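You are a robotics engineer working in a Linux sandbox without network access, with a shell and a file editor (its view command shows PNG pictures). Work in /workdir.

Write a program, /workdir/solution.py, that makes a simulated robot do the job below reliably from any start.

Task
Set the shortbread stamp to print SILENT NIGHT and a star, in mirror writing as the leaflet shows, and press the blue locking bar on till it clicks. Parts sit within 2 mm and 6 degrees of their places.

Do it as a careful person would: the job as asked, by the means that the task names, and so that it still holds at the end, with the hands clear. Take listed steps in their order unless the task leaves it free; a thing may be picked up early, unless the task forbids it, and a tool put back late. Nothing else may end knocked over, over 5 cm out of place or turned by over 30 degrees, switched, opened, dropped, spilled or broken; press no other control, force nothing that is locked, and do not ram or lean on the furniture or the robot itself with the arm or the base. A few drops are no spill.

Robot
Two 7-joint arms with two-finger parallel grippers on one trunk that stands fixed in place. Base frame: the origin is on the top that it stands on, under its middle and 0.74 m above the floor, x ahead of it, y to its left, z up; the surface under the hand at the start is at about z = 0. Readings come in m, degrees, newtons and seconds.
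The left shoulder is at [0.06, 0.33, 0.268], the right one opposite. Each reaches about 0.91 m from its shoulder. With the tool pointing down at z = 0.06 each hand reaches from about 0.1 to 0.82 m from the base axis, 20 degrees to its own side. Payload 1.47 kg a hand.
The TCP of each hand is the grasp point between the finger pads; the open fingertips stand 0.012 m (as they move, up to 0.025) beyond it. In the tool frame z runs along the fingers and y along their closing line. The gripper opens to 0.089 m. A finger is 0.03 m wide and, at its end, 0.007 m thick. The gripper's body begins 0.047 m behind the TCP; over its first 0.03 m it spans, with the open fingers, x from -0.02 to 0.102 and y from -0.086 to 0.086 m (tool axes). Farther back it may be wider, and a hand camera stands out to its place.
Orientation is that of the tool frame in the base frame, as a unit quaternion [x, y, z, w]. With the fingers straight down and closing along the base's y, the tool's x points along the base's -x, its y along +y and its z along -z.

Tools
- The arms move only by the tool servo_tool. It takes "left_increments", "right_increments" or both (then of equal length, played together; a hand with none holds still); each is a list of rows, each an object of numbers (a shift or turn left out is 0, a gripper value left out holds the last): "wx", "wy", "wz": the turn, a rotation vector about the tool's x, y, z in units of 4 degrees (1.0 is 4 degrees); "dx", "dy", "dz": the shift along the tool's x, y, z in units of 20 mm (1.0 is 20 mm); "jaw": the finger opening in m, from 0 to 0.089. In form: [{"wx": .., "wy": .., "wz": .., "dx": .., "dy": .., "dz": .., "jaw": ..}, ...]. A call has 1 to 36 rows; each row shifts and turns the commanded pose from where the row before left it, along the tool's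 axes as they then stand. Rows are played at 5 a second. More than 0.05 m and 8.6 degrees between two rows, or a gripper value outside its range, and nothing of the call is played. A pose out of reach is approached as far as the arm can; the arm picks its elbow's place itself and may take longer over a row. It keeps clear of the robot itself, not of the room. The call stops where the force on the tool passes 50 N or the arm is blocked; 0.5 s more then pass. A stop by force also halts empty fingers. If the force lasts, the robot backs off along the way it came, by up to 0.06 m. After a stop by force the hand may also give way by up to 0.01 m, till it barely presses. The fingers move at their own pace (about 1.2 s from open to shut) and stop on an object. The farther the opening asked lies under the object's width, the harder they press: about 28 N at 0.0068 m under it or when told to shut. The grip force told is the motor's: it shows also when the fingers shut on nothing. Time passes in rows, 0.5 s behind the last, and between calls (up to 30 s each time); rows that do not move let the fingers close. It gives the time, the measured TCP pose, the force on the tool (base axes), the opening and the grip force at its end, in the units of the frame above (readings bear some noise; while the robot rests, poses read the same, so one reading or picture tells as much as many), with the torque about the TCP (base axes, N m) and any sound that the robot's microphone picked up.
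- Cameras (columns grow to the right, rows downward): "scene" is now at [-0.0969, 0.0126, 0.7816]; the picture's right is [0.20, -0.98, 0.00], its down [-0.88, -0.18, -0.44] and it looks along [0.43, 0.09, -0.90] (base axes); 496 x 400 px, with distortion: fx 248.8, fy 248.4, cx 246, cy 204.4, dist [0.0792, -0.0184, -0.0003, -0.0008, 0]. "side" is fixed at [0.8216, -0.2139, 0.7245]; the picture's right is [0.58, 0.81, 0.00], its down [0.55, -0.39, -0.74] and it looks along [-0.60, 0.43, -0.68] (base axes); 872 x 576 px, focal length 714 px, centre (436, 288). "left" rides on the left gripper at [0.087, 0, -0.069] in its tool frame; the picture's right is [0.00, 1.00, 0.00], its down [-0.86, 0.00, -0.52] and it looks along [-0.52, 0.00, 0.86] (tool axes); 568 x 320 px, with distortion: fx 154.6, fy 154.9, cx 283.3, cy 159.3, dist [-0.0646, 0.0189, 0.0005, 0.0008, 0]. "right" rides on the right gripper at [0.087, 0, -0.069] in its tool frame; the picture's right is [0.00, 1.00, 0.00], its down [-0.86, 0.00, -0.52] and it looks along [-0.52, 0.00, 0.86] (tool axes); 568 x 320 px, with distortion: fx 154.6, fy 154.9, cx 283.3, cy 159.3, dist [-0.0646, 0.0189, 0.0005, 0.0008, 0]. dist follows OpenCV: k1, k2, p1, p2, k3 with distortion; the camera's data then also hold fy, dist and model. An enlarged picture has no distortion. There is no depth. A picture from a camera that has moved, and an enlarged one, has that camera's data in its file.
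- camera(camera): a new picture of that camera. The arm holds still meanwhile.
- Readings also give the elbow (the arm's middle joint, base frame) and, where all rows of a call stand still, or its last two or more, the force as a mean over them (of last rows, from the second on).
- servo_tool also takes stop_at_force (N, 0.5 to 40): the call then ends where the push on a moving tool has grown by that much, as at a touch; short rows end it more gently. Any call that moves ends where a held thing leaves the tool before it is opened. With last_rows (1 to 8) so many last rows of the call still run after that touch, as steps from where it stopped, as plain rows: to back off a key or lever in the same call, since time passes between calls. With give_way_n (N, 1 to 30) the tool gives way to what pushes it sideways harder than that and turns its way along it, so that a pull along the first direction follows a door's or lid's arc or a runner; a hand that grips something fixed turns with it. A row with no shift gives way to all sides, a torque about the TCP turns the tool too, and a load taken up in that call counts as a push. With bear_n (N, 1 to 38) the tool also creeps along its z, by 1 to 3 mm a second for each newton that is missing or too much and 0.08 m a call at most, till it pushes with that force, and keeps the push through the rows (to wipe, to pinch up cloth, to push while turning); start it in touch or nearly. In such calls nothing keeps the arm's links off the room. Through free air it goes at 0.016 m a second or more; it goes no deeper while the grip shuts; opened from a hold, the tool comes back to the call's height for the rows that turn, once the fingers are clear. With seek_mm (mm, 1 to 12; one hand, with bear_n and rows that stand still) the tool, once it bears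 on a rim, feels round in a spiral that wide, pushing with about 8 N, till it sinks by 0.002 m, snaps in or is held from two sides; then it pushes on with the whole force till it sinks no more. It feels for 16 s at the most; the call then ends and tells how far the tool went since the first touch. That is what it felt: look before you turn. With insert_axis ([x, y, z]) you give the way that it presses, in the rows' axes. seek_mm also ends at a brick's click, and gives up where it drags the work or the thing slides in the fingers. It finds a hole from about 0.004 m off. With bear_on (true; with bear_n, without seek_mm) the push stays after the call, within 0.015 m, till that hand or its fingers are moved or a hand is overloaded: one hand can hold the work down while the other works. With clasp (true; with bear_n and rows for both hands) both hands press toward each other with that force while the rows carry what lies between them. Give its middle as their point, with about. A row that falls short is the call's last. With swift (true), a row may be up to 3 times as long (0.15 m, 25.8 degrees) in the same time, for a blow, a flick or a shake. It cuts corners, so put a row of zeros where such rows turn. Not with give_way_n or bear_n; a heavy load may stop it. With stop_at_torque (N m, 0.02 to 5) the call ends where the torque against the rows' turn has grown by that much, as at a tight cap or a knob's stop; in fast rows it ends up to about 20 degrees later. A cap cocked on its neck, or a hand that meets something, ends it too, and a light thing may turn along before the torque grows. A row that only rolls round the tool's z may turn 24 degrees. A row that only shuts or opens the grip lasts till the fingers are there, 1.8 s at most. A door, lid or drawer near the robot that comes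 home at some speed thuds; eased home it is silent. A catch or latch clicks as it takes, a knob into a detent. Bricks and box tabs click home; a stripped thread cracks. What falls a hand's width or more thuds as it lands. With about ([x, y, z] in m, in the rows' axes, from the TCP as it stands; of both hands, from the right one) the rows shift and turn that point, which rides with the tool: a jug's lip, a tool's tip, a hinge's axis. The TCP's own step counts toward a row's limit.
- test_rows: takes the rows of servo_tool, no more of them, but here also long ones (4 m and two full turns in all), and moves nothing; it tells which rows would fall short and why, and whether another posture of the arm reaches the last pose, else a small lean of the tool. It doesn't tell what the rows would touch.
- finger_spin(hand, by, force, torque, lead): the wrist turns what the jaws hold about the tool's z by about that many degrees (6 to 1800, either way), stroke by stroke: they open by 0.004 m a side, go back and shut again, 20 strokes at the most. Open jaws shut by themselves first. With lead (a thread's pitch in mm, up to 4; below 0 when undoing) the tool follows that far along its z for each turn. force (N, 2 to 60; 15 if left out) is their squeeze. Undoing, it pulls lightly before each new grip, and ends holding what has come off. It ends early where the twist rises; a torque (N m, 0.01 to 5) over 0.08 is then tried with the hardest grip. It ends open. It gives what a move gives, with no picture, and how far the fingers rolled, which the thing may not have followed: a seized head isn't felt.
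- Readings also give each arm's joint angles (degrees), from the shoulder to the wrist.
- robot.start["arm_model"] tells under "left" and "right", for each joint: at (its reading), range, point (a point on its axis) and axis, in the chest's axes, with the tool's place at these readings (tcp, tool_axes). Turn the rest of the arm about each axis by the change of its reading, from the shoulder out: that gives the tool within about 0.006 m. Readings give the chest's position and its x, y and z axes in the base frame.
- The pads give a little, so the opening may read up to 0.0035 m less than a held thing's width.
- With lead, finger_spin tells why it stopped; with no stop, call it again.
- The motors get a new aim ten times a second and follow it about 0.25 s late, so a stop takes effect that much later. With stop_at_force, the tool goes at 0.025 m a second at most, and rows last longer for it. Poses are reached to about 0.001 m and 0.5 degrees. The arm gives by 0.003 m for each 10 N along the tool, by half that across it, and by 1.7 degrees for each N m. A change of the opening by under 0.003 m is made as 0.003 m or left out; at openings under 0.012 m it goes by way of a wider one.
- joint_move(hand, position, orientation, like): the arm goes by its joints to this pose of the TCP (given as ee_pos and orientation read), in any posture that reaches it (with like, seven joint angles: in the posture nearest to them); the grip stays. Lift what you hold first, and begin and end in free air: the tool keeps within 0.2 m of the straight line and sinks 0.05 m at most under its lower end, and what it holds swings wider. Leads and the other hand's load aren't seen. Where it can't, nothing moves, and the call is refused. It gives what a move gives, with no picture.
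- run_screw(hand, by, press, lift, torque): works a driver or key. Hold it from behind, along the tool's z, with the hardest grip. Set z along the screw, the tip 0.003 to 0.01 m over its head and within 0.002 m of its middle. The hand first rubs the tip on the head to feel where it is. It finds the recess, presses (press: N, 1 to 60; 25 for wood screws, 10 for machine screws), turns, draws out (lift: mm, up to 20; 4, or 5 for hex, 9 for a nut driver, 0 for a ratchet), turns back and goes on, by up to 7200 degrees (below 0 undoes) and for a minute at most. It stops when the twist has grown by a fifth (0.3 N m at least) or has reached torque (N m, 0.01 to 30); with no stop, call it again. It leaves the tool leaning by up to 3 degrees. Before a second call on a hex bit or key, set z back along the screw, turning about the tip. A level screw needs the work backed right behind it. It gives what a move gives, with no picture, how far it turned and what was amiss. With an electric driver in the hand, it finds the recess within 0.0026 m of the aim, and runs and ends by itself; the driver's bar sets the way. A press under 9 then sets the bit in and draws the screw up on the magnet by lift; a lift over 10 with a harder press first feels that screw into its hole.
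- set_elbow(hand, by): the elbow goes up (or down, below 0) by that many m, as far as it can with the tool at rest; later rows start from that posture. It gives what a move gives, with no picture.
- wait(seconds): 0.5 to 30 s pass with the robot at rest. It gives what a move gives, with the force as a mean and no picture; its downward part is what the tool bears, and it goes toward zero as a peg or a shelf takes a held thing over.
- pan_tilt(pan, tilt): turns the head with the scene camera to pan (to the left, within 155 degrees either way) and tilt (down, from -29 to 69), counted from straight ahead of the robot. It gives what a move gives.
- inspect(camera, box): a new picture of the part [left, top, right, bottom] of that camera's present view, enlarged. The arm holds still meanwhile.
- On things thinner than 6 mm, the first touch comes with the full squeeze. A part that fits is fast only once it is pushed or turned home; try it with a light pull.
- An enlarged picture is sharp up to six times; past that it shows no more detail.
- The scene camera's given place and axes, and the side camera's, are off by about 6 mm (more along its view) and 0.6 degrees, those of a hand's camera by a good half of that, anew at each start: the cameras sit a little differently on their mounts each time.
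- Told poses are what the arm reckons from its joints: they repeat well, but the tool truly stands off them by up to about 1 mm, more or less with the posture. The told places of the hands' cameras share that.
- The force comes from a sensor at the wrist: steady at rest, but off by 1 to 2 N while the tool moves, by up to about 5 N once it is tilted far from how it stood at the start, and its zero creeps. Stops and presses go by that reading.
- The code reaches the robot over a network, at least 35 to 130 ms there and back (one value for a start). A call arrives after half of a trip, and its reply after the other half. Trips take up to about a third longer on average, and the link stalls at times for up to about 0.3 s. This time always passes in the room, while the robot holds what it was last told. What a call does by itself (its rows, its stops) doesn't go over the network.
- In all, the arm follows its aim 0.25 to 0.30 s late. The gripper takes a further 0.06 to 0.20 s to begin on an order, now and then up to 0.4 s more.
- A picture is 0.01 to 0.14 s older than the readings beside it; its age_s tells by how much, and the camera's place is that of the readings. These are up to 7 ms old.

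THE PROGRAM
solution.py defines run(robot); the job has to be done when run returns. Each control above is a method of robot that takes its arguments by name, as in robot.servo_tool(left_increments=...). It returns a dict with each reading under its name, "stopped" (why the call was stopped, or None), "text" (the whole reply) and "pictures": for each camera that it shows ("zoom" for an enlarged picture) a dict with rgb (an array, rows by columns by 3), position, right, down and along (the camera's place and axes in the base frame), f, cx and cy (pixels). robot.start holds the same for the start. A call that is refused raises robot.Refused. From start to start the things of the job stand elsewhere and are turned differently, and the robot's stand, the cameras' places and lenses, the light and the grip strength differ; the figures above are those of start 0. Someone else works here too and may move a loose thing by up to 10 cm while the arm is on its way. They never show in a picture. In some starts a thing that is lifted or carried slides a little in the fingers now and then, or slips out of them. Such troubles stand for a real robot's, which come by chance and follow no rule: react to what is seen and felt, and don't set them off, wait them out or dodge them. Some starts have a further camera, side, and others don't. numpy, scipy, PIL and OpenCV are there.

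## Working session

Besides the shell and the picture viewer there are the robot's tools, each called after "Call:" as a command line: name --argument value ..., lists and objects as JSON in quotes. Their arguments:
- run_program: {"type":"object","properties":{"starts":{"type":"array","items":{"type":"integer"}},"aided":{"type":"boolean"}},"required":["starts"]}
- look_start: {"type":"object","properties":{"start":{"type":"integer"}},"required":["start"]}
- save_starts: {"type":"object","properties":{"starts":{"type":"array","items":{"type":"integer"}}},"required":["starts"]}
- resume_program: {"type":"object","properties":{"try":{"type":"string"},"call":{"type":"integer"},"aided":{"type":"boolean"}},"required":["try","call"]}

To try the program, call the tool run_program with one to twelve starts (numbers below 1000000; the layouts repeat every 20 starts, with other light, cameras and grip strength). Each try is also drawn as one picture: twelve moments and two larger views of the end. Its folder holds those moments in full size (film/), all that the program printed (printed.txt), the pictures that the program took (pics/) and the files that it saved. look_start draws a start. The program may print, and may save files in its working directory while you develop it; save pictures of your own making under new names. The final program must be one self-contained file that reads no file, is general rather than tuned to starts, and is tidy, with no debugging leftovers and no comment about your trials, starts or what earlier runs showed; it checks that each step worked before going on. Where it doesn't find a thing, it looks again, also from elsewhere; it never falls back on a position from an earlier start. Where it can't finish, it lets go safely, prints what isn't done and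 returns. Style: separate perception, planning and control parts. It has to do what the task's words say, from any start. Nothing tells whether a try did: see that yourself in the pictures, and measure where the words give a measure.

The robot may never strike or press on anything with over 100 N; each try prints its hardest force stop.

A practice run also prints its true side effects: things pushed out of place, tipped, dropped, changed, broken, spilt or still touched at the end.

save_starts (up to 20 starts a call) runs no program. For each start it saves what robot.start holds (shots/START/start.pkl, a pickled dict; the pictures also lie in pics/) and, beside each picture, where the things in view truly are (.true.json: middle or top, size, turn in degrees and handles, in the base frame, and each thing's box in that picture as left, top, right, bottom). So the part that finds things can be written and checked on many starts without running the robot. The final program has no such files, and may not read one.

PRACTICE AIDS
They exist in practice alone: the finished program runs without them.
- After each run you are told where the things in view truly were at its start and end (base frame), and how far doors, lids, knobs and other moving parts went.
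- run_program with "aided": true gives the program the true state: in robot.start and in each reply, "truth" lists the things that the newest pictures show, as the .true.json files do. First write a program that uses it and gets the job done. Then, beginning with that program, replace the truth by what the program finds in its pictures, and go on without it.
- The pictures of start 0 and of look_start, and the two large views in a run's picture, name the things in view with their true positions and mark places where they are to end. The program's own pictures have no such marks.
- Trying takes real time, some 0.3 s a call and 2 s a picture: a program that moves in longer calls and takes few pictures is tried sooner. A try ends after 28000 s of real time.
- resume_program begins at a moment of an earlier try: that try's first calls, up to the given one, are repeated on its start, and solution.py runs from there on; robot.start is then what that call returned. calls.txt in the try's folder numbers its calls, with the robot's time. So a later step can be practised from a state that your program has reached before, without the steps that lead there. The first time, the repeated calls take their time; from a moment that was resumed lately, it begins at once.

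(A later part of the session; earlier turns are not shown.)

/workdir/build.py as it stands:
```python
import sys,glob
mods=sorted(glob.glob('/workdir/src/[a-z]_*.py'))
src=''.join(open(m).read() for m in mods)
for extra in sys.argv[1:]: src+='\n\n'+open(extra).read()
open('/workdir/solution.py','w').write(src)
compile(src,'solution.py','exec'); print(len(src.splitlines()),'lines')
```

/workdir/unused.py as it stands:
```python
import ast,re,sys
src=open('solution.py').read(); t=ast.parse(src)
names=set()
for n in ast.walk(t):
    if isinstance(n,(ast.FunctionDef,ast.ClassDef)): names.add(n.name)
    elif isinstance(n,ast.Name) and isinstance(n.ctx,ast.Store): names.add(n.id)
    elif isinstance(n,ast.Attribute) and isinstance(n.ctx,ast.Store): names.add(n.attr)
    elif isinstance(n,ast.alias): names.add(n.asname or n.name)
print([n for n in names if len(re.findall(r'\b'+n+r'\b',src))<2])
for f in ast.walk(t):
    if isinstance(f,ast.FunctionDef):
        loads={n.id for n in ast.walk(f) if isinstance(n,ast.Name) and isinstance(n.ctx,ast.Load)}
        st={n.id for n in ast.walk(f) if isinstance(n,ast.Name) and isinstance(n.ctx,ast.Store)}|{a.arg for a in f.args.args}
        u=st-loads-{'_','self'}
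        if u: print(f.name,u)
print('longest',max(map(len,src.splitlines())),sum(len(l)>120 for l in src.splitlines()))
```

```bash
cd /workdir; cat src/g_control.py src/h_looking.py
```

```text
# =============================================================================
# Control: the arms
# =============================================================================

class Trouble(Exception):
    """A step did not work out."""


class Link:
    """Calls the robot and keeps its latest readings."""

    def __init__(self, robot):
        self.robot, self.readings = robot, dict(robot.start)

    def call(self, control, **arguments):
        try:
            reply = getattr(self.robot, control)(**arguments)
        except self.robot.Refused as refusal:
            raise Trouble(f"{control} was refused: {refusal}") from refusal
        self.readings.update(reply)
        return reply

    def heard_click(self):
        return bool(re.search(r"heard:.*(snap|click)", self.readings["text"]))


def increments(start, poses):
    rows = []
    for before, after in zip([start] + poses, poses):
        step = inverse(before) @ after
        values = np.concatenate([step[:3, 3] / 0.02, rotvec(step) / 4.0])
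        rows.append(dict(zip(("dx", "dy", "dz", "wx", "wy", "wz"), map(float, values))))
    return rows


@dataclass
class Load:
    """A part between the fingers: its shape, its pose in the tool's axes, and how it was taken."""
    shape: Shape
    held: np.ndarray
    grip: Grip
    origin: np.ndarray


class Arm:
    """One arm with its gripper and its hand camera."""

    def __init__(self, link, name):
        self.link, self.name = link, name
        start = link.robot.start
        chest = from_axes(*np.array(start["chest axes"], float), start["chest position"])
        self.chain = Chain(start["arm_model"][name], chest)
        self.side = np.sign(self.chain.shoulder[1])
        self.lens = start["pictures"][name]
        self.mount_error, self.white, self.calibrated = np.eye(4), 1.0, False
        self.aim, self.load = self.pose, None

    def reading(self, key):
        return np.array(self.link.readings[f"{self.name}_{key}"], float)

    @property
    def pose(self):
        turn = Rotation.from_quat(self.reading("orientation")).as_rotvec(degrees=True)
        return frame(self.reading("ee_pos"), turn)

    @property
    def gap(self):
        return float(self.reading("finger_gap"))

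    @property
    def joints(self):
        return self.reading("joint angles")

    @property
    def yaw(self):
        return hand_angles(self.aim)[0]

    @property
    def holding(self):
        return self.load is not None and self.gap > 5 * MM

    @property
    def load_boxes(self):
        return self.load.shape.solid.at(self.load.held) if self.load else NO_BOXES

    @property
    def parked(self):
        return distance(self.pose, parking_pose(self.side)) < 0.01

    def balls(self, as_parked=False):
        """Balls that cover this arm and its hand, as they stand or as they would when parked."""
        pose, joints = self.pose, self.joints[None]
        if as_parked:
            pose = parking_pose(self.side)
            joints = self.chain.postures([pose])[0]
        hand = apply(pose, [(0, 0, -0.11), (0, 0.04, -0.05), (0, -0.04, -0.05), (0, 0, -0.01), (0.09, 0, -0.08)])
        return np.vstack([self.chain.column, self.chain.balls(joints)[0],
                          np.column_stack([hand, np.full(len(hand), 0.06)])])

    def reaches(self, end):
        """Asks the robot whether the arm can go straight to this pose."""
        rows = increments(self.aim, sweep(self.aim, end, shift=0.03))
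        return "fall short" not in self.link.call("test_rows", **{f"{self.name}_increments": rows})["text"]

    def swing_to(self, pose, posture):
        """Goes to a pose by the joints; False if the robot will not."""
        try:
            reply = self.link.call("joint_move", hand=self.name, position=pose[:3, 3].tolist(), like=posture.tolist(),
                                   orientation=Rotation.from_matrix(pose[:3, :3]).as_quat().tolist())
        except Trouble:
            return False
        self.aim = pose
        self.check_arrival(pose, reply["stopped"])
        return True

    def check_arrival(self, pose, stopped):
        if stopped or distance(self.pose, pose) > 0.01:
            self.aim = self.pose
            raise Trouble(f"the {self.name} arm did not get through: {stopped or 'it fell short'}")

    def play(self, poses, jaw=None, **options):
        """Moves through the poses, one row each; returns why it stopped early, or None."""
        for first in range(0, len(poses), 36):
            part = poses[first:first + 36]
            rows = increments(self.aim, part)
            if jaw is not None:
                rows = [dict(row, jaw=float(jaw)) for row in rows]
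            stopped = self.link.call("servo_tool", **{f"{self.name}_increments": rows}, **options)["stopped"]
            if stopped or "bear_n" in options:
                self.aim = self.pose
            else:
                miss = inverse(part[-1]) @ self.pose
                self.aim = part[-1] @ frame(miss[:3, 3] / 2, rotvec(miss) / 2)
            if stopped:
                return stopped
        return None

    def follow(self, poses):
        """Moves through free air and comes to rest at the last pose."""
        stopped = self.play(poses + poses[-1:])
        if not stopped and distance(self.pose, poses[-1]) > 5 * MM:
            self.aim = self.pose
            stopped = self.play(sweep(self.aim, poses[-1], 0.01) + poses[-1:])
        self.check_arrival(poses[-1], stopped)

    def move(self, end, shift=ROW_SHIFT):
        self.follow(sweep(self.aim, end, shift))

    def approach(self, end):
        """Comes near the work slowly enough to stop at a touch; False if something is in the way."""
        return not self.play(sweep(self.aim, end, 5 * MM) + [end], stop_at_force=6)

    def feel_toward(self, end, shift, force):
        """Moves slowly till the end or a touch; returns how far short it stopped."""
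        self.play(sweep(self.aim, end, shift=shift) + [end], stop_at_force=force)
        return distance(self.pose, end)

    def set_jaw(self, gap):
        self.play([self.aim], gap)

    def sight_lines(self, points):
        """Points of the room in the camera's picture plane at unit depth."""
        seen = apply(inverse(self.pose @ CAMERA_IN_TOOL @ self.mount_error), points)
        return seen[..., :2] / np.maximum(seen[..., 2:], 0.02)

    def half_field(self, zoom):
        return np.array(self.lens["rgb"].shape[1::-1]) / (2 * zoom * self.lens["f"])

    def enlarge(self, middle, zoom, blockers):
        """An enlarged picture from the hand camera around a point of its picture plane."""
        lens, box = self.lens, []
        k1, k2 = lens.get("dist", (0, 0))[:2]
        play = self.half_field(1) - self.half_field(zoom)
        middle = np.clip(middle, -play, play)
        for corner in (middle - self.half_field(zoom), middle + self.half_field(zoom)):
            r2 = min(corner @ corner, 3.0)
            pixel = np.array([lens["cx"], lens["cy"]]) + lens["f"] * corner * (1 + k1 * r2 + k2 * r2 ** 2)
            box += [int(round(v)) for v in np.clip(pixel, 0, lens["rgb"].shape[1::-1])]
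        picture = self.link.call("inspect", camera=self.name, box=box)["pictures"]["zoom"]
        view = View(picture, self.mount_error, self.white)
        view.blockers = finger_boxes(self.gap - MM).at(self.pose) + blockers
        return view

    def snap(self, target, zoom, blockers=NO_BOXES):
        return self.enlarge(self.sight_lines(target), zoom, blockers + self.load_boxes.at(self.pose))

    def snap_load(self, zoom):
        return self.enlarge(self.sight_lines(apply(self.pose @ self.load.held, TILE_MIDDLE)), zoom, NO_BOXES)

    def cover(self, points, zoom):
        """Overlapping enlarged pictures that together show these points of the room."""
        lines, half = np.clip(self.sight_lines(points), -self.half_field(1), self.half_field(1)), self.half_field(zoom)
        low, high = lines.min(axis=0), lines.max(axis=0)
        counts = np.ceil((high - low) / (1.8 * half)).astype(int)
        middles = [a + (b - a) * (np.arange(n) + 0.5) / n for a, b, n in zip(low, high, counts)]
        return [self.enlarge(np.array(middle), zoom, ROBOT_FEET) for middle in itertools.product(*middles)]


class Cell:
    """The two arms and what is known of the scene. One arm works while the other is parked."""

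    def __init__(self, robot):
        self.link = Link(robot)
        self.arms = [Arm(self.link, name) for name in ("right", "left")]
        self.scene = Scene()
        self.avoided = []

    def other(self, arm):
        return self.arms[arm is self.arms[0]]

    def arms_for(self, point):
        """Both arms, the one that is better placed for this point first."""
        return sorted(self.arms, key=lambda arm: self.effort(arm, point))

    @staticmethod
    def effort(arm, point):
        return abs(point[1] - 0.25 * arm.side) + 0.25 * arm.parked

    def room(self, arm, things):
        return Room(arm.chain, things, self.other(arm).balls(as_parked=True), self.avoided)

    def travel_room(self, arm):
        return Room(arm.chain, BELOW_TRAVEL + self.scene.standing(), self.other(arm).balls())

    def _go(self, arm, goals, jaw):
        room = self.travel_room(arm)
        roomy = (goal for goal in goals if room.admits([goal], jaw or arm.gap, arm.load_boxes))
        if not any(self._swing(arm, room, goal) for goal in itertools.islice(roomy, 4)):
            return False
        if jaw and abs(arm.gap - jaw) > 2 * MM:
            arm.set_jaw(jaw)
        return True

    @staticmethod
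    def _swing(arm, room, goal):
        def gets_to(pose, posture):
            if arm.swing_to(pose, posture):
                return True
            straight = room.admits(sweep(arm.aim, pose), arm.gap, arm.load_boxes) and arm.reaches(pose)
            if straight:
                arm.move(pose)
            return straight

        stops, barred = list(stops_between(arm.aim, goal, arm.chain.shoulder)), []
        while len(barred) < 10 and (route := room.route(arm.joints, goal, stops, arm.gap, arm.load_boxes, barred)):
            refused = next((pose for pose, posture in route if not gets_to(pose, posture)), None)
            if refused is None or refused is goal and not arm.load:
                return refused is None
            barred.append((arm.aim, refused))
        return False

    def park(self, arm):
        return arm.parked or self._go(arm, [parking_pose(arm.side)], SETTING_GRIPS[0].opening)

    def park_both(self):
        first, second = self.arms
        return all([self.park(first) or self.park(second) and self.park(first), self.park(second)])

    def travel(self, arm, goals, jaw=None):
        """Takes the arm to the first of these tool poses that it can get to; says whether it could."""
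        return self.park(self.other(arm)) and self._go(arm, goals, jaw)


# =============================================================================
# Control: looking round
# =============================================================================

FARTHEST_ACROSS = -0.04


class Scout:
    """Moves the hand cameras about and keeps the scene up to date."""

    def __init__(self, cell):
        self.cell, self.scene = cell, cell.scene
        self.side_steps = itertools.cycle((0.09, 0.05, 0.115))

    def survey(self):
        """Finds everything on the table anew, each time from other places."""
        scene, aside, stations = self.scene, next(self.side_steps), []
        if not any(arm.parked for arm in self.cell.arms):
            self.cell.park_both()
        arms = sorted(self.cell.arms, key=lambda arm: arm.parked)
        if scene.plate is None or not self.review():
            self.search_plate(arms)
            if scene.filled and not self.review():
                raise Trouble("the plate could not be made out")
        for arm in arms:
            if not arm.calibrated:
                self.calibrate(arm)
            stations.append(self.overview(arm, aside))
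        board = find_board(stations)
        if board is None:
            raise Trouble("the board was not found")
        scene.board, scene.leaflet = board, find_leaflet(stations, board)
        scene.bar = find_bar(stations, scene)
        scene.tiles, doubtful, scene.clutter = find_tiles(stations, scene)
        doubtful.sort(key=lambda spot: self.cell.effort(arms[1], spot))
        scene.clutter += clutter_at([spot for spot in doubtful if not self.examine(spot)], scene)

    def search_plate(self, arms):
        for out, arm in itertools.product((FARTHEST_ACROSS, 0.2), arms):
            if self.cell.travel(arm, overview_points(out * arm.side, arm.side), SETTING_GRIPS[0].opening):
                fit = find_plate(arm.cover(work_area(out * arm.side, arm.side), 2.8), self.scene.filled, ROUGHLY_LEVEL)
                if fit:
                    self.scene.plate = levelled(fit.pose, PLATE_TOP)
                    return
        raise Trouble("the stamp plate was not found")

    def calibrate(self, arm):
        """Learns how the hand camera sits and which colour cast it has, from four views of the plate."""
        middle, sightings = self.scene.plate[:3, 3], []
        for yaw, pitch in ((-90, 0), (180, 20), (90, -5), (0, 15)):
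            goals = [viewpoint(middle, 0.24, yaw * arm.side + turn, pitch, 15) for turn in (0, 20, -20, 40, -40)]
            if self.cell.travel(arm, goals):
                view = arm.snap(middle, 2.2)
                fit = find_plate([view], self.scene.filled, FREE)
                if fit:
                    sightings.append((view.told, inverse(view.pose) @ fit.pose))
                    white = white_of(view, fit.pose)
        if len(sightings) >= 3:
            error, plate, spread = fit_mount(sightings, self.scene.plate)
            if spread < 0.8 * MM:
                arm.mount_error, arm.white, arm.calibrated, self.scene.plate = error, white, True, plate
                return
        self.scene.plate = None
        raise Trouble(f"the {arm.name} camera could not be set by the plate")

    def overview(self, arm, aside):
        """Pictures of this arm's half of the board, from one place."""
        middle = self.scene.board.poses[0] if len(self.scene.board.poses) else self.scene.plate
        y = arm.side * max(arm.side * middle[1, 3] + aside, FARTHEST_ACROSS)
        if not self.cell.travel(arm, overview_points(y, arm.side), SETTING_GRIPS[0].opening):
            raise Trouble(f"the {arm.name} arm found no place to look from")
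        return arm.cover(work_area(y, arm.side), 4.3)

    def visit(self, point, goals):
        """The arm that has gone to one of these viewpoints of a point, or None."""
        return next((arm for arm in self.cell.arms_for(point) if self.cell.travel(arm, goals(arm))), None)

    def examine(self, spot):
        """Takes close looks at a spot and adds the tile that is there to the scene; False if there is none."""
        scene, views, tile = self.scene, [], None
        while tile is None and len(views) < 3:
            arm = self.visit(spot, lambda arm: close_viewpoints(spot, arm.yaw, views))
            if arm:
                views.append(arm.snap(spot, 5, scene.board))
            if arm and len(views) == 1:
                tile = upright_tile(views, foot_under(spot, views[0], scene.level_under(spot)), 0.75)
            elif views:
                tile = study_tile(views, spot, scene)
            if not arm:
                break
        if tile and not is_near(tile.middle, [other.middle for other in scene.tiles], 0.015):
            scene.tiles.append(tile)
        return tile is not None

    def review(self):
        """Keeps as filled only the slots whose tiles are seen to sit right; False if the plate is gone."""
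        scene, seated = self.scene, set()
        for side in (-90, 90):
            middle, yaw = scene.plate[:3, 3], heading_of(scene.plate) + side
            arm = self.visit(middle, lambda arm: (viewpoint(middle, 0.23, yaw + turn, -5, 22)
                                                  for turn in (0, 20, -20, 40, -40)))
            if arm:
                views = arm.cover(Boxes.spanning(block(180, 110, 0, 17)).at(scene.plate).corners(), 3.6)
                fit = track_plate(views, scene.plate, scene.filled) or find_plate(views, scene.filled)
                if fit is None:
                    return False
                scene.plate = levelled(fit.pose, PLATE_TOP)
                seated |= {slot for slot in scene.filled - seated
                           if is_seated(views, fit.pose, slot) and reads_right(views, fit.pose, slot)}
                if seated == scene.filled:
                    break
        scene.filled = seated
        return True
```

```bash
cd /workdir; cat src/i_handling.py src/j_job.py
```

```text
# =============================================================================
# Control: taking, setting down and pressing
# =============================================================================

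SEATED_WITHIN = 2.3 * MM
SEARCH_RADII = np.array([0.7, 1.2, 1.8, 2.4]) * MM
PRESS_FORCES = (12, 17, 22, 27, 32)


class Handler:
    """Works the tiles and the bar with the fingers."""

    def __init__(self, cell):
        self.cell, self.scene = cell, cell.scene

    def hover_over(self, arm, pose, opening):
        """Goes to the hover of a tool pose; False if an empty hand can't, so that it is planned anew."""
        if self.cell.travel(arm, [hover(pose, opening, arm.load_boxes)], None if arm.load else opening):
            return True
        self.cell.avoided.append(pose)
        if arm.load:
            raise Trouble(f"the {arm.name} arm found no way for its load")
        return False

    def take_tile(self, arm, tile, grip):
        """Looks at a tile once more and picks it up; False if the grip must be planned again."""
        if not self.hover_over(arm, tile.pose @ grip.tool, grip.opening):
            return False
        found = track_tile(arm.snap(tile.middle, 5, self.scene.board), tile)
        if found is None:
            raise Trouble("a tile is not where it was")
        planned, tile.pose = tile.pose, found
        if not self.still_fits(arm, planned, tile.pose, grip, self.scene.solids(but=tile)):
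            return False
        self.grasp(arm, TILE_SHAPES[tile.letter], tile.pose, grip)
        self.scene.tiles.remove(tile)
        return True

    def take_bar(self, arm, grip):
        """Looks at the bar once more and picks it up; False if the grip must be planned again."""
        planned = self.scene.bar
        if not self.hover_over(arm, planned @ grip.tool, grip.opening):
            return False
        fit = track_bar(arm.snap(planned[:3, 3], 1.6), planned)
        if fit is None:
            raise Trouble("the bar is not where it was")
        self.scene.bar = fit.pose
        if not self.still_fits(arm, planned, fit.pose, grip, self.scene.solids(but=fit.pose)):
            return False
        self.grasp(arm, BAR, fit.pose, grip)
        self.scene.bar = None
        return True

    def still_fits(self, arm, planned, found, grip, things):
        """Whether the grip that was planned also suits the part as it is found."""
        pose = found @ grip.tool
        if distance(planned, found) > 4 * MM or angle_between(planned, found) > 8:
            return False
        if self.cell.room(arm, things).lets_in(pose, grip.opening) and arm.reaches(pose):
            return True
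        self.cell.avoided.append(pose)
        return False

    def grasp(self, arm, shape, part, grip):
        pose = part @ grip.tool
        if arm.approach(backed(pose, 0.018)) and arm.feel_toward(pose, 5 * MM, 5) < 2.5 * MM:
            arm.set_jaw(0)
            if abs(arm.gap - grip.width) < 3 * MM:
                held = inverse(grip.tool)
                held[[0, 2], 3] = (inverse(arm.pose) @ part)[[0, 2], 3]
                arm.load = Load(shape, held, grip, pose)
                arm.move(raised(pose, arm.gap, arm.load_boxes))
                return
            arm.set_jaw(grip.opening)
        self.cell.avoided.append(pose)
        raise Trouble("the fingers did not get hold of the part")

    def release(self, arm):
        opening, arm.load = arm.load.grip.opening, None
        arm.set_jaw(opening)
        self.withdraw(arm)

    @staticmethod
    def withdraw(arm):
        """Draws the hand out along the fingers and up to travel height."""
        if distance(raised(arm.aim, arm.gap, arm.load_boxes), arm.aim) > 2 * MM:
            out = backed(arm.aim, 0.018)
            arm.follow(sweep(arm.aim, out, 0.009) + sweep(out, hover(arm.aim, arm.gap, arm.load_boxes), 0.02))

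    def put_down(self, arm, pose):
        """Lowers the load to this tool pose, or till it touches, and lets it go."""
        self.hover_over(arm, pose, arm.load.grip.opening)
        if arm.approach(backed(pose, 0.018)):
            arm.feel_toward(shifted(pose, -MM * Z), 2.5 * MM, 3)
        self.release(arm)

    def sight_plate(self, view):
        """The plate's pose as this close view shows it."""
        fit = track_plate([view], self.scene.plate, self.scene.filled)
        if fit is None:
            raise Trouble("the plate is not where it was")
        self.scene.plate = levelled(fit.pose, PLATE_TOP)
        return fit.pose

    def insert(self, arm, seat, depth, zoom):
        """Brings the load over its seat in the plate, measures both there, and feels it in."""
        scene, load = self.scene, arm.load
        self.hover_over(arm, scene.plate @ seat @ inverse(load.held), load.grip.opening)
        for _ in range(3):
            if not arm.holding:
                raise Trouble("the part has slipped out of the fingers")
            held = track_held(arm.snap_load(zoom), load.shape, arm.pose, load.held)
            load.held = load.held if held is None else held
            goal = self.sight_plate(arm.snap(apply(scene.plate, 0.6 * seat[:3, 3]), 2.2)) @ seat @ inverse(load.held)
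            if self.feel_in(arm, goal, depth):
                return
            self.withdraw(arm)
        raise Trouble("the part would not go into its place")

    @staticmethod
    def feel_in(arm, goal, depth):
        """Lowers the load gently; if it lands on a rim, circles under a light push till it drops in."""
        def height():
            return arm.pose[2, 3] - goal[2, 3]

        if not all(arm.approach(shifted(goal, (depth + above) * Z)) for above in (8 * MM, 2.5 * MM)):
            return False
        arm.feel_toward(shifted(goal, -1.5 * MM * Z), MM, 2)
        for radius in SEARCH_RADII:
            if not (arm.holding and SEATED_WITHIN < height() < depth + SEATED_WITHIN):
                break
            centre = shifted(goal, height() * Z)
            angles = np.linspace(0, 2 * np.pi, 11) + radius / MM * 3
            ring = [shifted(centre, radius * np.array([np.cos(a), np.sin(a), 0])) for a in angles]
            arm.play([centre, *ring, centre, centre], bear_n=2.5)
        return arm.holding and height() <= SEATED_WITHIN

    def set_tile(self, arm, slot, seat):
        self.insert(arm, seat, POCKET_DEPTH, 6)
        self.scene.filled.add(slot)
        self.release(arm)
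        view = arm.snap(apply(self.scene.plate, 0.7 * slot.mouth), 2.5)
        if not is_seated([view], self.sight_plate(view), slot):
            raise Trouble(f"tile {slot.letter} is not seen to sit in its pocket")

    def press_bar(self, arm, seat):
        """Sets the bar on its pegs and presses, harder and harder, till it clicks."""
        self.insert(arm, seat, PEG_HEIGHT, 1.5)
        for force in PRESS_FORCES:
            arm.play([arm.aim] * 12, bear_n=force)
            if self.cell.link.heard_click():
                self.scene.locked = True
                self.release(arm)
                return
        raise Trouble("the bar did not click")

    def recover(self):
        """Brings the hands clear, and puts a part that is still held back where it was taken."""
        for arm in self.cell.arms:
            if not arm.holding:
                arm.load = None
            self.withdraw(arm)
            if arm.load:
                self.put_down(arm, arm.load.origin)

    def let_go(self):
        """Sets a part that is still held down on whatever is under it, and parks the arms."""
        for arm in self.cell.arms:
            if arm.holding:
                arm.feel_toward(shifted(arm.aim, -arm.load_boxes.at(arm.aim).lowest() * Z), 5 * MM, 3)
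                self.release(arm)
            arm.load = None
            self.withdraw(arm)
        self.cell.park_both()


# =============================================================================
# The job
# =============================================================================

MOST_FRUITLESS_ROUNDS, MOST_FRUITLESS_STEPS = 7, 12


class Job:
    """Sets the top row, then the bottom row, then locks the bar; after any trouble it looks round anew."""

    def __init__(self, robot):
        self.cell = Cell(robot)
        self.scene, self.scout, self.handler = self.cell.scene, Scout(self.cell), Handler(self.cell)

    def run(self):
        most_filled = fruitless = 0
        while not self.scene.locked and fruitless < MOST_FRUITLESS_ROUNDS:
            try:
                self.handler.recover()
                self.scout.survey()
                self.work()
            except Trouble as trouble:
                print(f"Trouble: {trouble}.")
                fruitless = 0 if len(self.scene.filled) > most_filled else fruitless + 1
                most_filled = max(most_filled, len(self.scene.filled))
        try:
            self.handler.let_go()
        except Trouble as trouble:
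            print(f"The arms are not parked: {trouble}.")
        self.report()

    def report(self):
        if self.scene.locked:
            print("The stamp is set and its bar has clicked home.")
        else:
            letters = " ".join(slot.letter for slot in self.scene.open_slots()) or "none"
            print(f"Not done: the bar is not locked. Tiles that are not set: {letters}.")

    def work(self):
        fruitless = 0
        while not self.scene.locked:
            slots = self.scene.open_slots()
            row = [slot for slot in slots if slot.row == slots[0].row]
            if not ((self.set_a_tile(row) or self.turn_a_tile(row)) if slots else self.lock_the_bar()):
                self.cell.avoided.clear()
                raise Trouble(f"no way was found to set {' '.join(s.letter for s in row) or 'the bar'}")
            fruitless = fruitless + 1 if self.scene.open_slots() == slots else 0
            if fruitless > MOST_FRUITLESS_STEPS:
                raise Trouble("the work is not getting on")

    def by_effort(self, tiles):
        """Every pairing of an arm and a tile, the handiest first."""
        pairs = itertools.product(self.cell.arms, tiles)
        return sorted(pairs, key=lambda pair: self.cell.effort(pair[0], pair[1].middle))

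    def set_a_tile(self, row):
        """Takes one standing tile straight to its slot in this row, if any can go that way."""
        scene = self.scene
        for arm, tile in self.by_effort([tile for tile in scene.tiles if tile.upright]):
            room = self.cell.room(arm, scene.solids(but=tile))
            for slot in row:
                if slot.letter == tile.letter and scene.is_clear(slot, but=tile):
                    move = direct_move(room, arm.aim, tile.pose, SETTING_GRIPS, scene.plate, slot.seats)
                    if move:
                        if self.handler.take_tile(arm, tile, move[0]):
                            self.handler.set_tile(arm, slot, move[1])
                        return True
        return False

    def turn_a_tile(self, row):
        """Stands up, turns or shifts one tile so that this row can go on."""
        for tiles in tiles_to_turn(self.scene, row):
            for arm, tile in self.by_effort(tiles):
                rooms = {each: self.cell.room(each, self.scene.solids(but=tile)) for each in self.cell.arms}
                next_holds = setting_holds(rooms.values(), self.scene, tile)
                move = turning_move(rooms[arm], tile, free_spots(self.scene, tile), next_holds)
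                if move:
                    grip, down = move
                    if self.handler.take_tile(arm, tile, grip):
                        self.handler.put_down(arm, down)
                        if not self.scout.examine(apply(down @ inverse(grip.tool), TILE_MIDDLE)):
                            raise Trouble("a tile is not where it was put down")
                    return True
        return False

    def lock_the_bar(self):
        scene = self.scene
        if not self.scout.review() or scene.open_slots():
            raise Trouble("the tiles are not all seen to sit right")
        if scene.bar is None:
            raise Trouble("the bar was not found")
        for arm in self.cell.arms_for(scene.bar[:3, 3]):
            room = self.cell.room(arm, scene.solids(but=scene.bar))
            move = direct_move(room, arm.aim, scene.bar, BAR_GRIPS, scene.plate, BAR_SEATS)
            if move:
                if self.handler.take_bar(arm, move[0]):
                    self.handler.press_bar(arm, move[1])
                return True
        return False


def run(robot):
    Job(robot).run()
```

```bash
cd /workdir; cat trace.py; cat troubles.py; cat runs/023_start126/printed.txt; python3 build.py; python3 unused.py; cp solution.py final_v4.py
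```

```text
"""trace.py RUN [from to]: replays a run with its own solution.py and logs the steps; keeps perception calls in LOG."""
import sys,glob,functools,pickle,time
import numpy as np
import dev
def replay(run,verbose=True,span=(0,1e9),quiet=()):
    d=glob.glob(f'/workdir/runs/{run}')[0]
    ns={'__name__':'sol'}; import types; m=types.ModuleType('sol'); sys.modules['sol']=m; ns=m.__dict__
    exec(compile(open(d+'/solution.py').read(),'sol.py','exec'),ns)
    r=dev.Replay(d); LOG=[]; lines=[]
    def now():
        for k in range(r.k-1,-1,-1):
            x=r.calls[k][2]
            if isinstance(x,dict) and 'time_s' in x: return x['time_s']
        return 0
    def say(*a):
        if verbose and span[0]<=r.k<=span[1] and a[0] not in quiet: print(f'{r.k:3d} {now():4.0f}s',*a)
    def P(T): return '(%.0f %.0f %.1f | h%.0f t%.0f)'%(*T[:3,3]*1e3,ns['heading_of'](T),ns['tilt_of'](T))
    def H(T): return '(%.0f %.0f %.0f | y%.0f r%.0f p%.0f)'%(*T[:3,3]*1e3,*ns['hand_angles'](T))
    def rel(A,B): D=np.linalg.inv(A)@B; return np.round(np.r_[D[:3,3]*1e3,ns['rotvec'](D)],1)
    import copy
    def hook(name,show,owner=None):
        o=ns[owner] if owner else None; f=getattr(o,name) if o else ns[name]
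        static=o is not None and isinstance(o.__dict__[name],staticmethod)
        def g(*a,**k):
            a0=[copy.copy(x) if type(x).__name__ in('Tile','Scene') else x for x in a]
            for x in a0:
                if type(x).__name__=='Scene': x.tiles=list(x.tiles); x.filled=set(x.filled)
            a0=[set(x) if isinstance(x,set) else x for x in a0]
            try: out=f(*a,**k)
            except ns['Trouble'] as e: raise
            LOG.append((name,r.k,a0,out))
            s=show(a0,out)
            if s is not None: say(name,s)
            return out
        if o: setattr(o,name,staticmethod(g) if static else g)
        else: ns[name]=g
    F=lambda f:'None' if f is None else 's%.2f n%d'%(f.support,f.samples)
    hook('track_tile',lambda a,o:f'{a[1].letter} {P(a[1].pose)} {"None" if o is None else rel(a[1].pose,o)[[0,1,5]]}')
    hook('track_held',lambda a,o:'None' if o is None else f'{rel(a[3],o)}')
    hook('track_plate',lambda a,o:f'{F(o)} {rel(a[1],o.pose)[[0,1,5]] if o else ""}' if o is None or o.support<0.85 or np.abs(rel(a[1],o.pose)[:2]).max()>1.5 else None)
    hook('track_bar',lambda a,o:f'{F(o)} {P(a[1])} {rel(a[1],o.pose) if o else ""}')
    hook('is_seated',lambda a,o:None if o else f'{a[2].letter} NO')
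    hook('study_tile',lambda a,o:f'{np.round(a[1]*1e3)} -> '+('None' if o is None else f'{o.letter} {P(o.pose)}'))
    hook('upright_tile',lambda a,o:None)
    hook('find_tiles',lambda a,o:f'{"".join(sorted(t.letter for t in o[0]))} doubtful {[tuple(int(v) for v in s[:2]*1e3) for s in o[1]]} clutter {len(o[2].poses)}')
    hook('find_bar',lambda a,o:'None' if o is None else P(o))
    hook('fit_mount',lambda a,o:f'n{len(a[0])} rms {o[2]*1e3:.2f}')
    hook('turning_move',lambda a,o:f'{a[1].letter} {P(a[1].pose)} '+('None' if o is None else f'pick {H(a[1].pose@o[0].tool)} w{o[0].width*1e3:.0f} down {H(o[1])} tile {P(o[1]@np.linalg.inv(o[0].tool))}'))
    hook('direct_move',lambda a,o:None if o else f'{P(a[2])} None')
    hook('feel_toward',lambda a,o:f'{a[0].name[0]} short {o*1e3:.1f} {(a[0].link.readings["stopped"] or "")[:22]}' if o>0.0028 else None,'Arm')
    hook('feel_in',lambda a,o:f'{a[0].name[0]} {o} {np.round((a[0].pose[:3,3]-a[1][:3,3])*1e3,1)} gap {a[0].gap*1e3:.1f}','Handler')
    hook('_go',lambda a,o:None if o else f'{a[1].name} FAILED from {H(a[1].aim)} j7 {a[1].joints[6]:.0f}'+(f' to {H(a[2][0])}' if isinstance(a[2],list) else ''),'Cell')
    hook('reaches',lambda a,o:None if o else f'{a[0].name[0]} NO to {H(a[1])} '+a[0].link.readings['text'][:int(__import__("os").environ.get("TXT",0))],'Arm')
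    hook('swing_to',lambda a,o:(None if np.abs(a[0].joints-a[2]).max()<15 else f'{a[0].name[0]} other posture {np.round(a[0].joints-a[2])}') if o else f'{a[0].name[0]} REFUSED from {H(a[0].aim)} to {H(a[1])}','Arm')
    ns['print']=lambda *a:say('>>>',*a)
    job=None
    try: ns.get('_plain_run',ns['run'])(r)
    except dev.Diverged as e: print('diverged',e)
    return ns,LOG,job,r
if __name__=='__main__':
    import os
    replay(sys.argv[1],True,tuple(map(int,sys.argv[2:4])) or (0,1e9),os.environ.get('Q','').split(','))
import dev; dev.load(); from dev import *
import io,contextlib,traceback
def troubles(run):
    R=Replay(run); job=Job(R); out=[]; last={}
    tt=dev.track_tile
    def track(view,tile):
        r=tt(view,tile); last['t']=(view,tile.letter,tile.pose.copy()); return r
    dev.track_tile=track
    init=Trouble.__init__
    def hook(self,msg):
        init(self,msg)
        if 'refused' in msg: return
        k=R.k-1
        z=[c for c in R.calls[:k+1] if c[0]=='inspect'][-1][2]['pictures']['zoom']['rgb']
        im=z
        if 'tile is not where it was' in msg and 'put' not in msg:
            v,l,p=last['t']; im=draw(v,TILE_SHAPES[l],p); msg+=f' {l} {np.round(p[:3,3],3)} tilt {tilt_of(p):.0f}'
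        out.append((k,msg,im)); print(run,k,msg,flush=True)
    Trouble.__init__=hook
    try:
        with contextlib.redirect_stderr(io.StringIO()): job.run()
    except Diverged as e: print('diverged',e)
    Trouble.__init__=init; dev.track_tile=tt
    return out
if __name__=='__main__':
    ims=[];labs=[]
    for run in sys.argv[1:]:
        for k,m,im in troubles(run): ims.append(im); labs.append(f'{run} {k}')
    if ims: sheet(ims,'pics/m.png',3,0.7,labs)
Trouble: a tile is not where it was.
Trouble: no way was found to set N.
The stamp is set and its bar has clicked home.
wall 1165 cpu 81
2232 lines
['__getitem__']
longest 119 0
```

```bash
cd /workdir; cat src/d_perception.py; 
```

```text
# =============================================================================
# Perception: pictures and model fitting
# =============================================================================

PIXEL_CENTRE = 0.5


class View:
    """An undistorted picture with its camera's pose."""

    def __init__(self, picture, mount_error=np.eye(4), white=1.0):
        self.rgb = (picture["rgb"] / white).astype(np.float32)
        self.f = float(picture["f"])
        self.centre = np.array([picture["cx"], picture["cy"]], float) - PIXEL_CENTRE
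        axes = Rotation.from_matrix(np.column_stack([picture[k] for k in ("right", "down", "along")]))
        self.told = frame(picture["position"], axes.as_rotvec(degrees=True))
        self.pose = self.told @ mount_error
        self.smooth = cv2.GaussianBlur(self.rgb, (0, 0), 0.8)
        self.blockers = NO_BOXES

    @property
    def eye(self):
        return self.pose[:3, 3]

    def shifted(self, by):
        view = copy.copy(self)
        view.pose = shifted(self.pose, by)
        return view

    def project(self, points):
        seen = (points - self.eye) @ self.pose[:3, :3]
        return self.centre + self.f * seen[..., :2] / np.maximum(seen[..., 2:], 1e-6)

    def depth_in(self, pixels):
        """How far pixels lie inside the picture's border."""
        return np.minimum(pixels, np.array(self.rgb.shape[1::-1]) - 1 - pixels).min(axis=-1)

    def sample(self, pixels):
        return cv2.remap(self.smooth, pixels.astype(np.float32), None, cv2.INTER_LINEAR,
                         borderMode=cv2.BORDER_REPLICATE)

    def scale_at(self, point):
        """Pixels per metre at this point of the room."""
        return self.f / ((point - self.eye) @ self.pose[:3, 2])


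def slide_to_level(eye, points, level):
    """Where the lines from the eye through the points meet a level plane."""
    rays = points - eye
    return eye + rays * (level - eye[2]) / np.minimum(rays[..., 2:], -1e-3)


class Patch:
    """A rectangle in the x-y plane of a pose, redrawn from pictures taken at one place."""

    def __init__(self, views, pose, half_sizes, step):
        self.pose, self.step, self.eye = pose, step, views[0].eye
        self.middle = np.round(np.array(half_sizes) / step).astype(int)
        x, y = np.meshgrid(*(np.arange(-n, n + 1) * step for n in self.middle))
        self.points = apply(pose, np.dstack([x, y, 0 * x]))
        self.rgb = np.zeros(self.points.shape, np.float32)
        deepest = np.full(x.shape, -np.inf)
        for view in views:
            pixels = view.project(self.points)
            depth = view.depth_in(pixels)
            self.rgb[depth > deepest] = view.sample(pixels)[depth > deepest]
            deepest = np.maximum(deepest, depth)
        self.seen = deepest >= 0

    def point_at(self, pixel):
        return apply(self.pose, [*(np.asarray(pixel) - self.middle) * self.step, 0])

    def covered_by(self, boxes):
        """The mask of the pixels that these boxes cover."""
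        mask, local = np.zeros(self.seen.shape, np.uint8), inverse(self.pose)
        for corners in apply(local, boxes.corners()).reshape(-1, 8, 3):
            pixels = slide_to_level(apply(local, self.eye), corners, 0)[:, :2] / self.step + self.middle
            cv2.fillConvexPoly(mask, cv2.convexHull(np.round(pixels).astype(np.int32)), 1)
        return mask > 0

    def tints(self):
        """Green over red and blue over red, as logarithms."""
        red, green, blue = np.log(cv2.GaussianBlur(self.rgb, (0, 0), 0.8) + 6).transpose(2, 0, 1)
        return green - red, blue - red


def visible_edges(view, shape, pose):
    """The edge samples that a view shows: outline, room points, pixels and picture normals."""
    outline, eye = shape.outline, apply(inverse(pose), view.eye)
    sight = unit(eye - outline.points)
    on_top, on_side = (sight * outline.top).sum(1), (sight * outline.side).sum(1)
    tangent, bisector = np.cross(outline.top, outline.side), outline.top + outline.side
    across = unit(np.cross(tangent, sight))
    across *= np.sign((across * np.where(outline.dark[:, None], outline.side, bisector)).sum(1))[:, None]
    crest = np.where(((on_top > 0) & (on_side > 0))[:, None], unit(bisector), across)
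    shift = np.where(outline.dark[:, None], -outline.top * (on_side > 0)[:, None], crest - bisector)
    local = outline.points + outline.relief[:, None] * shift
    points = apply(pose, local)
    pixels = view.project(points)
    keep = np.where(outline.dark, on_top > 0.2, np.maximum(on_top, on_side) > 0) & (view.depth_in(pixels) >= 2)
    keep &= ~shape.solid.grown(-0.15 * MM).hide(eye, outline.points) & ~view.blockers.hide(view.eye, points)
    points, pixels = points[keep], pixels[keep]
    ahead = unit(view.project(points + MM * tangent[keep] @ pose[:3, :3].T) - pixels)
    normals = np.column_stack([-ahead[:, 1], ahead[:, 0]])
    outward = view.project(points + MM * across[keep] @ pose[:3, :3].T) - pixels
    return outline[keep], points, pixels, normals * np.sign((normals * outward).sum(1))[:, None]


def nearest_steps(view, pixels, normals, dark, reach):
    """For each sample, the offset in pixels of the nearest clear step in colour, and its clearness."""
    along = np.arange(-np.ceil(reach) - 2, np.ceil(reach) + 2.5, 0.5)
    line = pixels[:, None] + along[:, None] * normals[:, None]
    beside = 1.5 * normals[:, None, ::-1] * (1, -1)
    profile = (view.sample(line - beside) + view.sample(line) + view.sample(line + beside)) / 3
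    slope = (profile[:, 2:] - profile[:, :-2]) / (profile.mean(axis=(1, 2))[:, None, None] + 25)
    strength = np.where(dark[:, None], slope.mean(axis=2), np.sqrt((slope ** 2).mean(axis=2)))
    before, here, after = strength[:, :-2], strength[:, 1:-1], strength[:, 2:]
    along = along[2:-2]
    merit = np.where((here >= before) & (here > after) & (here > 0), here, 0) * np.exp(-2 * (along / reach) ** 2)
    best = (np.arange(len(pixels)), merit.argmax(axis=1))
    bend = np.minimum(before[best] - 2 * here[best] + after[best], -1e-9)
    offset = along[best[1]] + 0.25 * np.clip((before[best] - after[best]) / bend, -1, 1)
    peak = np.where(merit[best] > 0, here[best], 0)
    return offset, peak ** 2 / (peak ** 2 + 0.02 ** 2)


@dataclass
class Fit:
    """A fitted pose, the share of its visible edges that the pictures confirm, and their number."""
    pose: np.ndarray
    support: float
    samples: int

    @property
    def merit(self):
        return (self.support - 0.35) * self.samples


FREE = (1, 1, 1, 90, 90, 90)
RESTING = (1, 1, 1e-6, 1e-3, 1e-3, 90)
AS_SEEN = (1, 1, MM, 0.3, 0.3, 90)
ROUGHLY_LEVEL = (1, 1, 4 * MM, 0.6, 0.6, 90)
SLIPPED = (MM, MM, 1e-6, 1e-3, 1e-3, 1e-3)
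NEARLY_KNOWN = (0.3 * MM, 0.3 * MM, 0.5 * MM, 0.5, 0.5, 0.5)


def best_fit(fits):
    return max(fits, key=lambda fit: fit.merit, default=None)


def fit_outline(views, shape, pose, reach, give=RESTING, axes=np.eye(3)):
    """Moves a part's pose till its outline lies on the edges in the pictures.

    reach is how far off (m) the edges may be at first; give is how far the pose may be
    expected to be off, in m along and in degrees about the given axes.
    """
    stiffness = np.append(1 / np.concatenate([give[:3], np.radians(give[3:])]) ** 2, 1 / 0.5 ** 2)
    total, support, samples = np.zeros(7), 0.0, 0
    for narrowing in (1, 1, 0.7, 0.5, 0.35, 0.25, 0.15, 0.1, 0.1):
        rows, misses, weights, confirmed = [], [], [], []
        for view in views:
            seen, points, pixels, normals = visible_edges(view, shape, pose)
            if not len(points):
                continue
            scale = view.scale_at(pose[:3, 3])
            width = max(2.0, reach * narrowing * scale)
            offset, clear = nearest_steps(view, pixels, normals, seen.dark, width)
            offset = offset - total[6] * seen.dark
            ray = (points - view.eye) @ view.pose[:3, :3]
            pull = np.column_stack([normals, -(normals * ray[:, :2]).sum(1) / ray[:, 2]])
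            pull = (pull * view.f / ray[:, 2:]) @ view.pose[:3, :3].T
            rows.append(np.column_stack([pull @ axes, np.cross(points - pose[:3, 3], pull) @ axes, seen.dark]))
            misses.append(offset)
            weights.append(clear / (1 + (offset / (0.35 * width)) ** 2) ** 2 / (0.6 * width) ** 2)
            confirmed.append(clear * np.exp(-0.5 * (offset / max(1.0, 0.3 * MM * scale)) ** 2))
        if not rows:
            break
        rows, misses, weights, confirmed = map(np.concatenate, (rows, misses, weights, confirmed))
        step = np.linalg.solve(rows.T @ (weights[:, None] * rows) + np.diag(stiffness),
                               rows.T @ (weights * misses) - stiffness * total)
        total += step
        pose = frame(pose[:3, 3] + axes @ step[:3], np.degrees(axes @ step[3:6])) @ shifted(pose, -pose[:3, 3])
        support, samples = float(confirmed.mean()), len(confirmed)
    return Fit(pose, support, samples)


def fit_mount(sightings, plate):
    """The camera's error on its mount and the plate's pose, from sightings of the plate.

    Each sighting is the told camera pose and the plate's pose in the camera's axes.
    """
    probes = np.array([slot.mouth for slot in SLOTS])

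    def unpack(p):
        return frame(p[:3] * MM, p[3:6]), frame([*p[6:8] * MM, 0]) @ plate @ turned(Z, p[8])

    def misses(p):
        error, pose = unpack(p)
        return np.concatenate([apply(told @ error @ seen, probes) - apply(pose, probes)
                               for told, seen in sightings]).ravel() / MM

    solution = least_squares(lambda p: np.append(misses(p), 0.02 * p[:6]), np.zeros(9),
                             loss="soft_l1", f_scale=0.5).x
    return *unpack(solution), np.sqrt(np.mean(misses(solution) ** 2)) * MM
```

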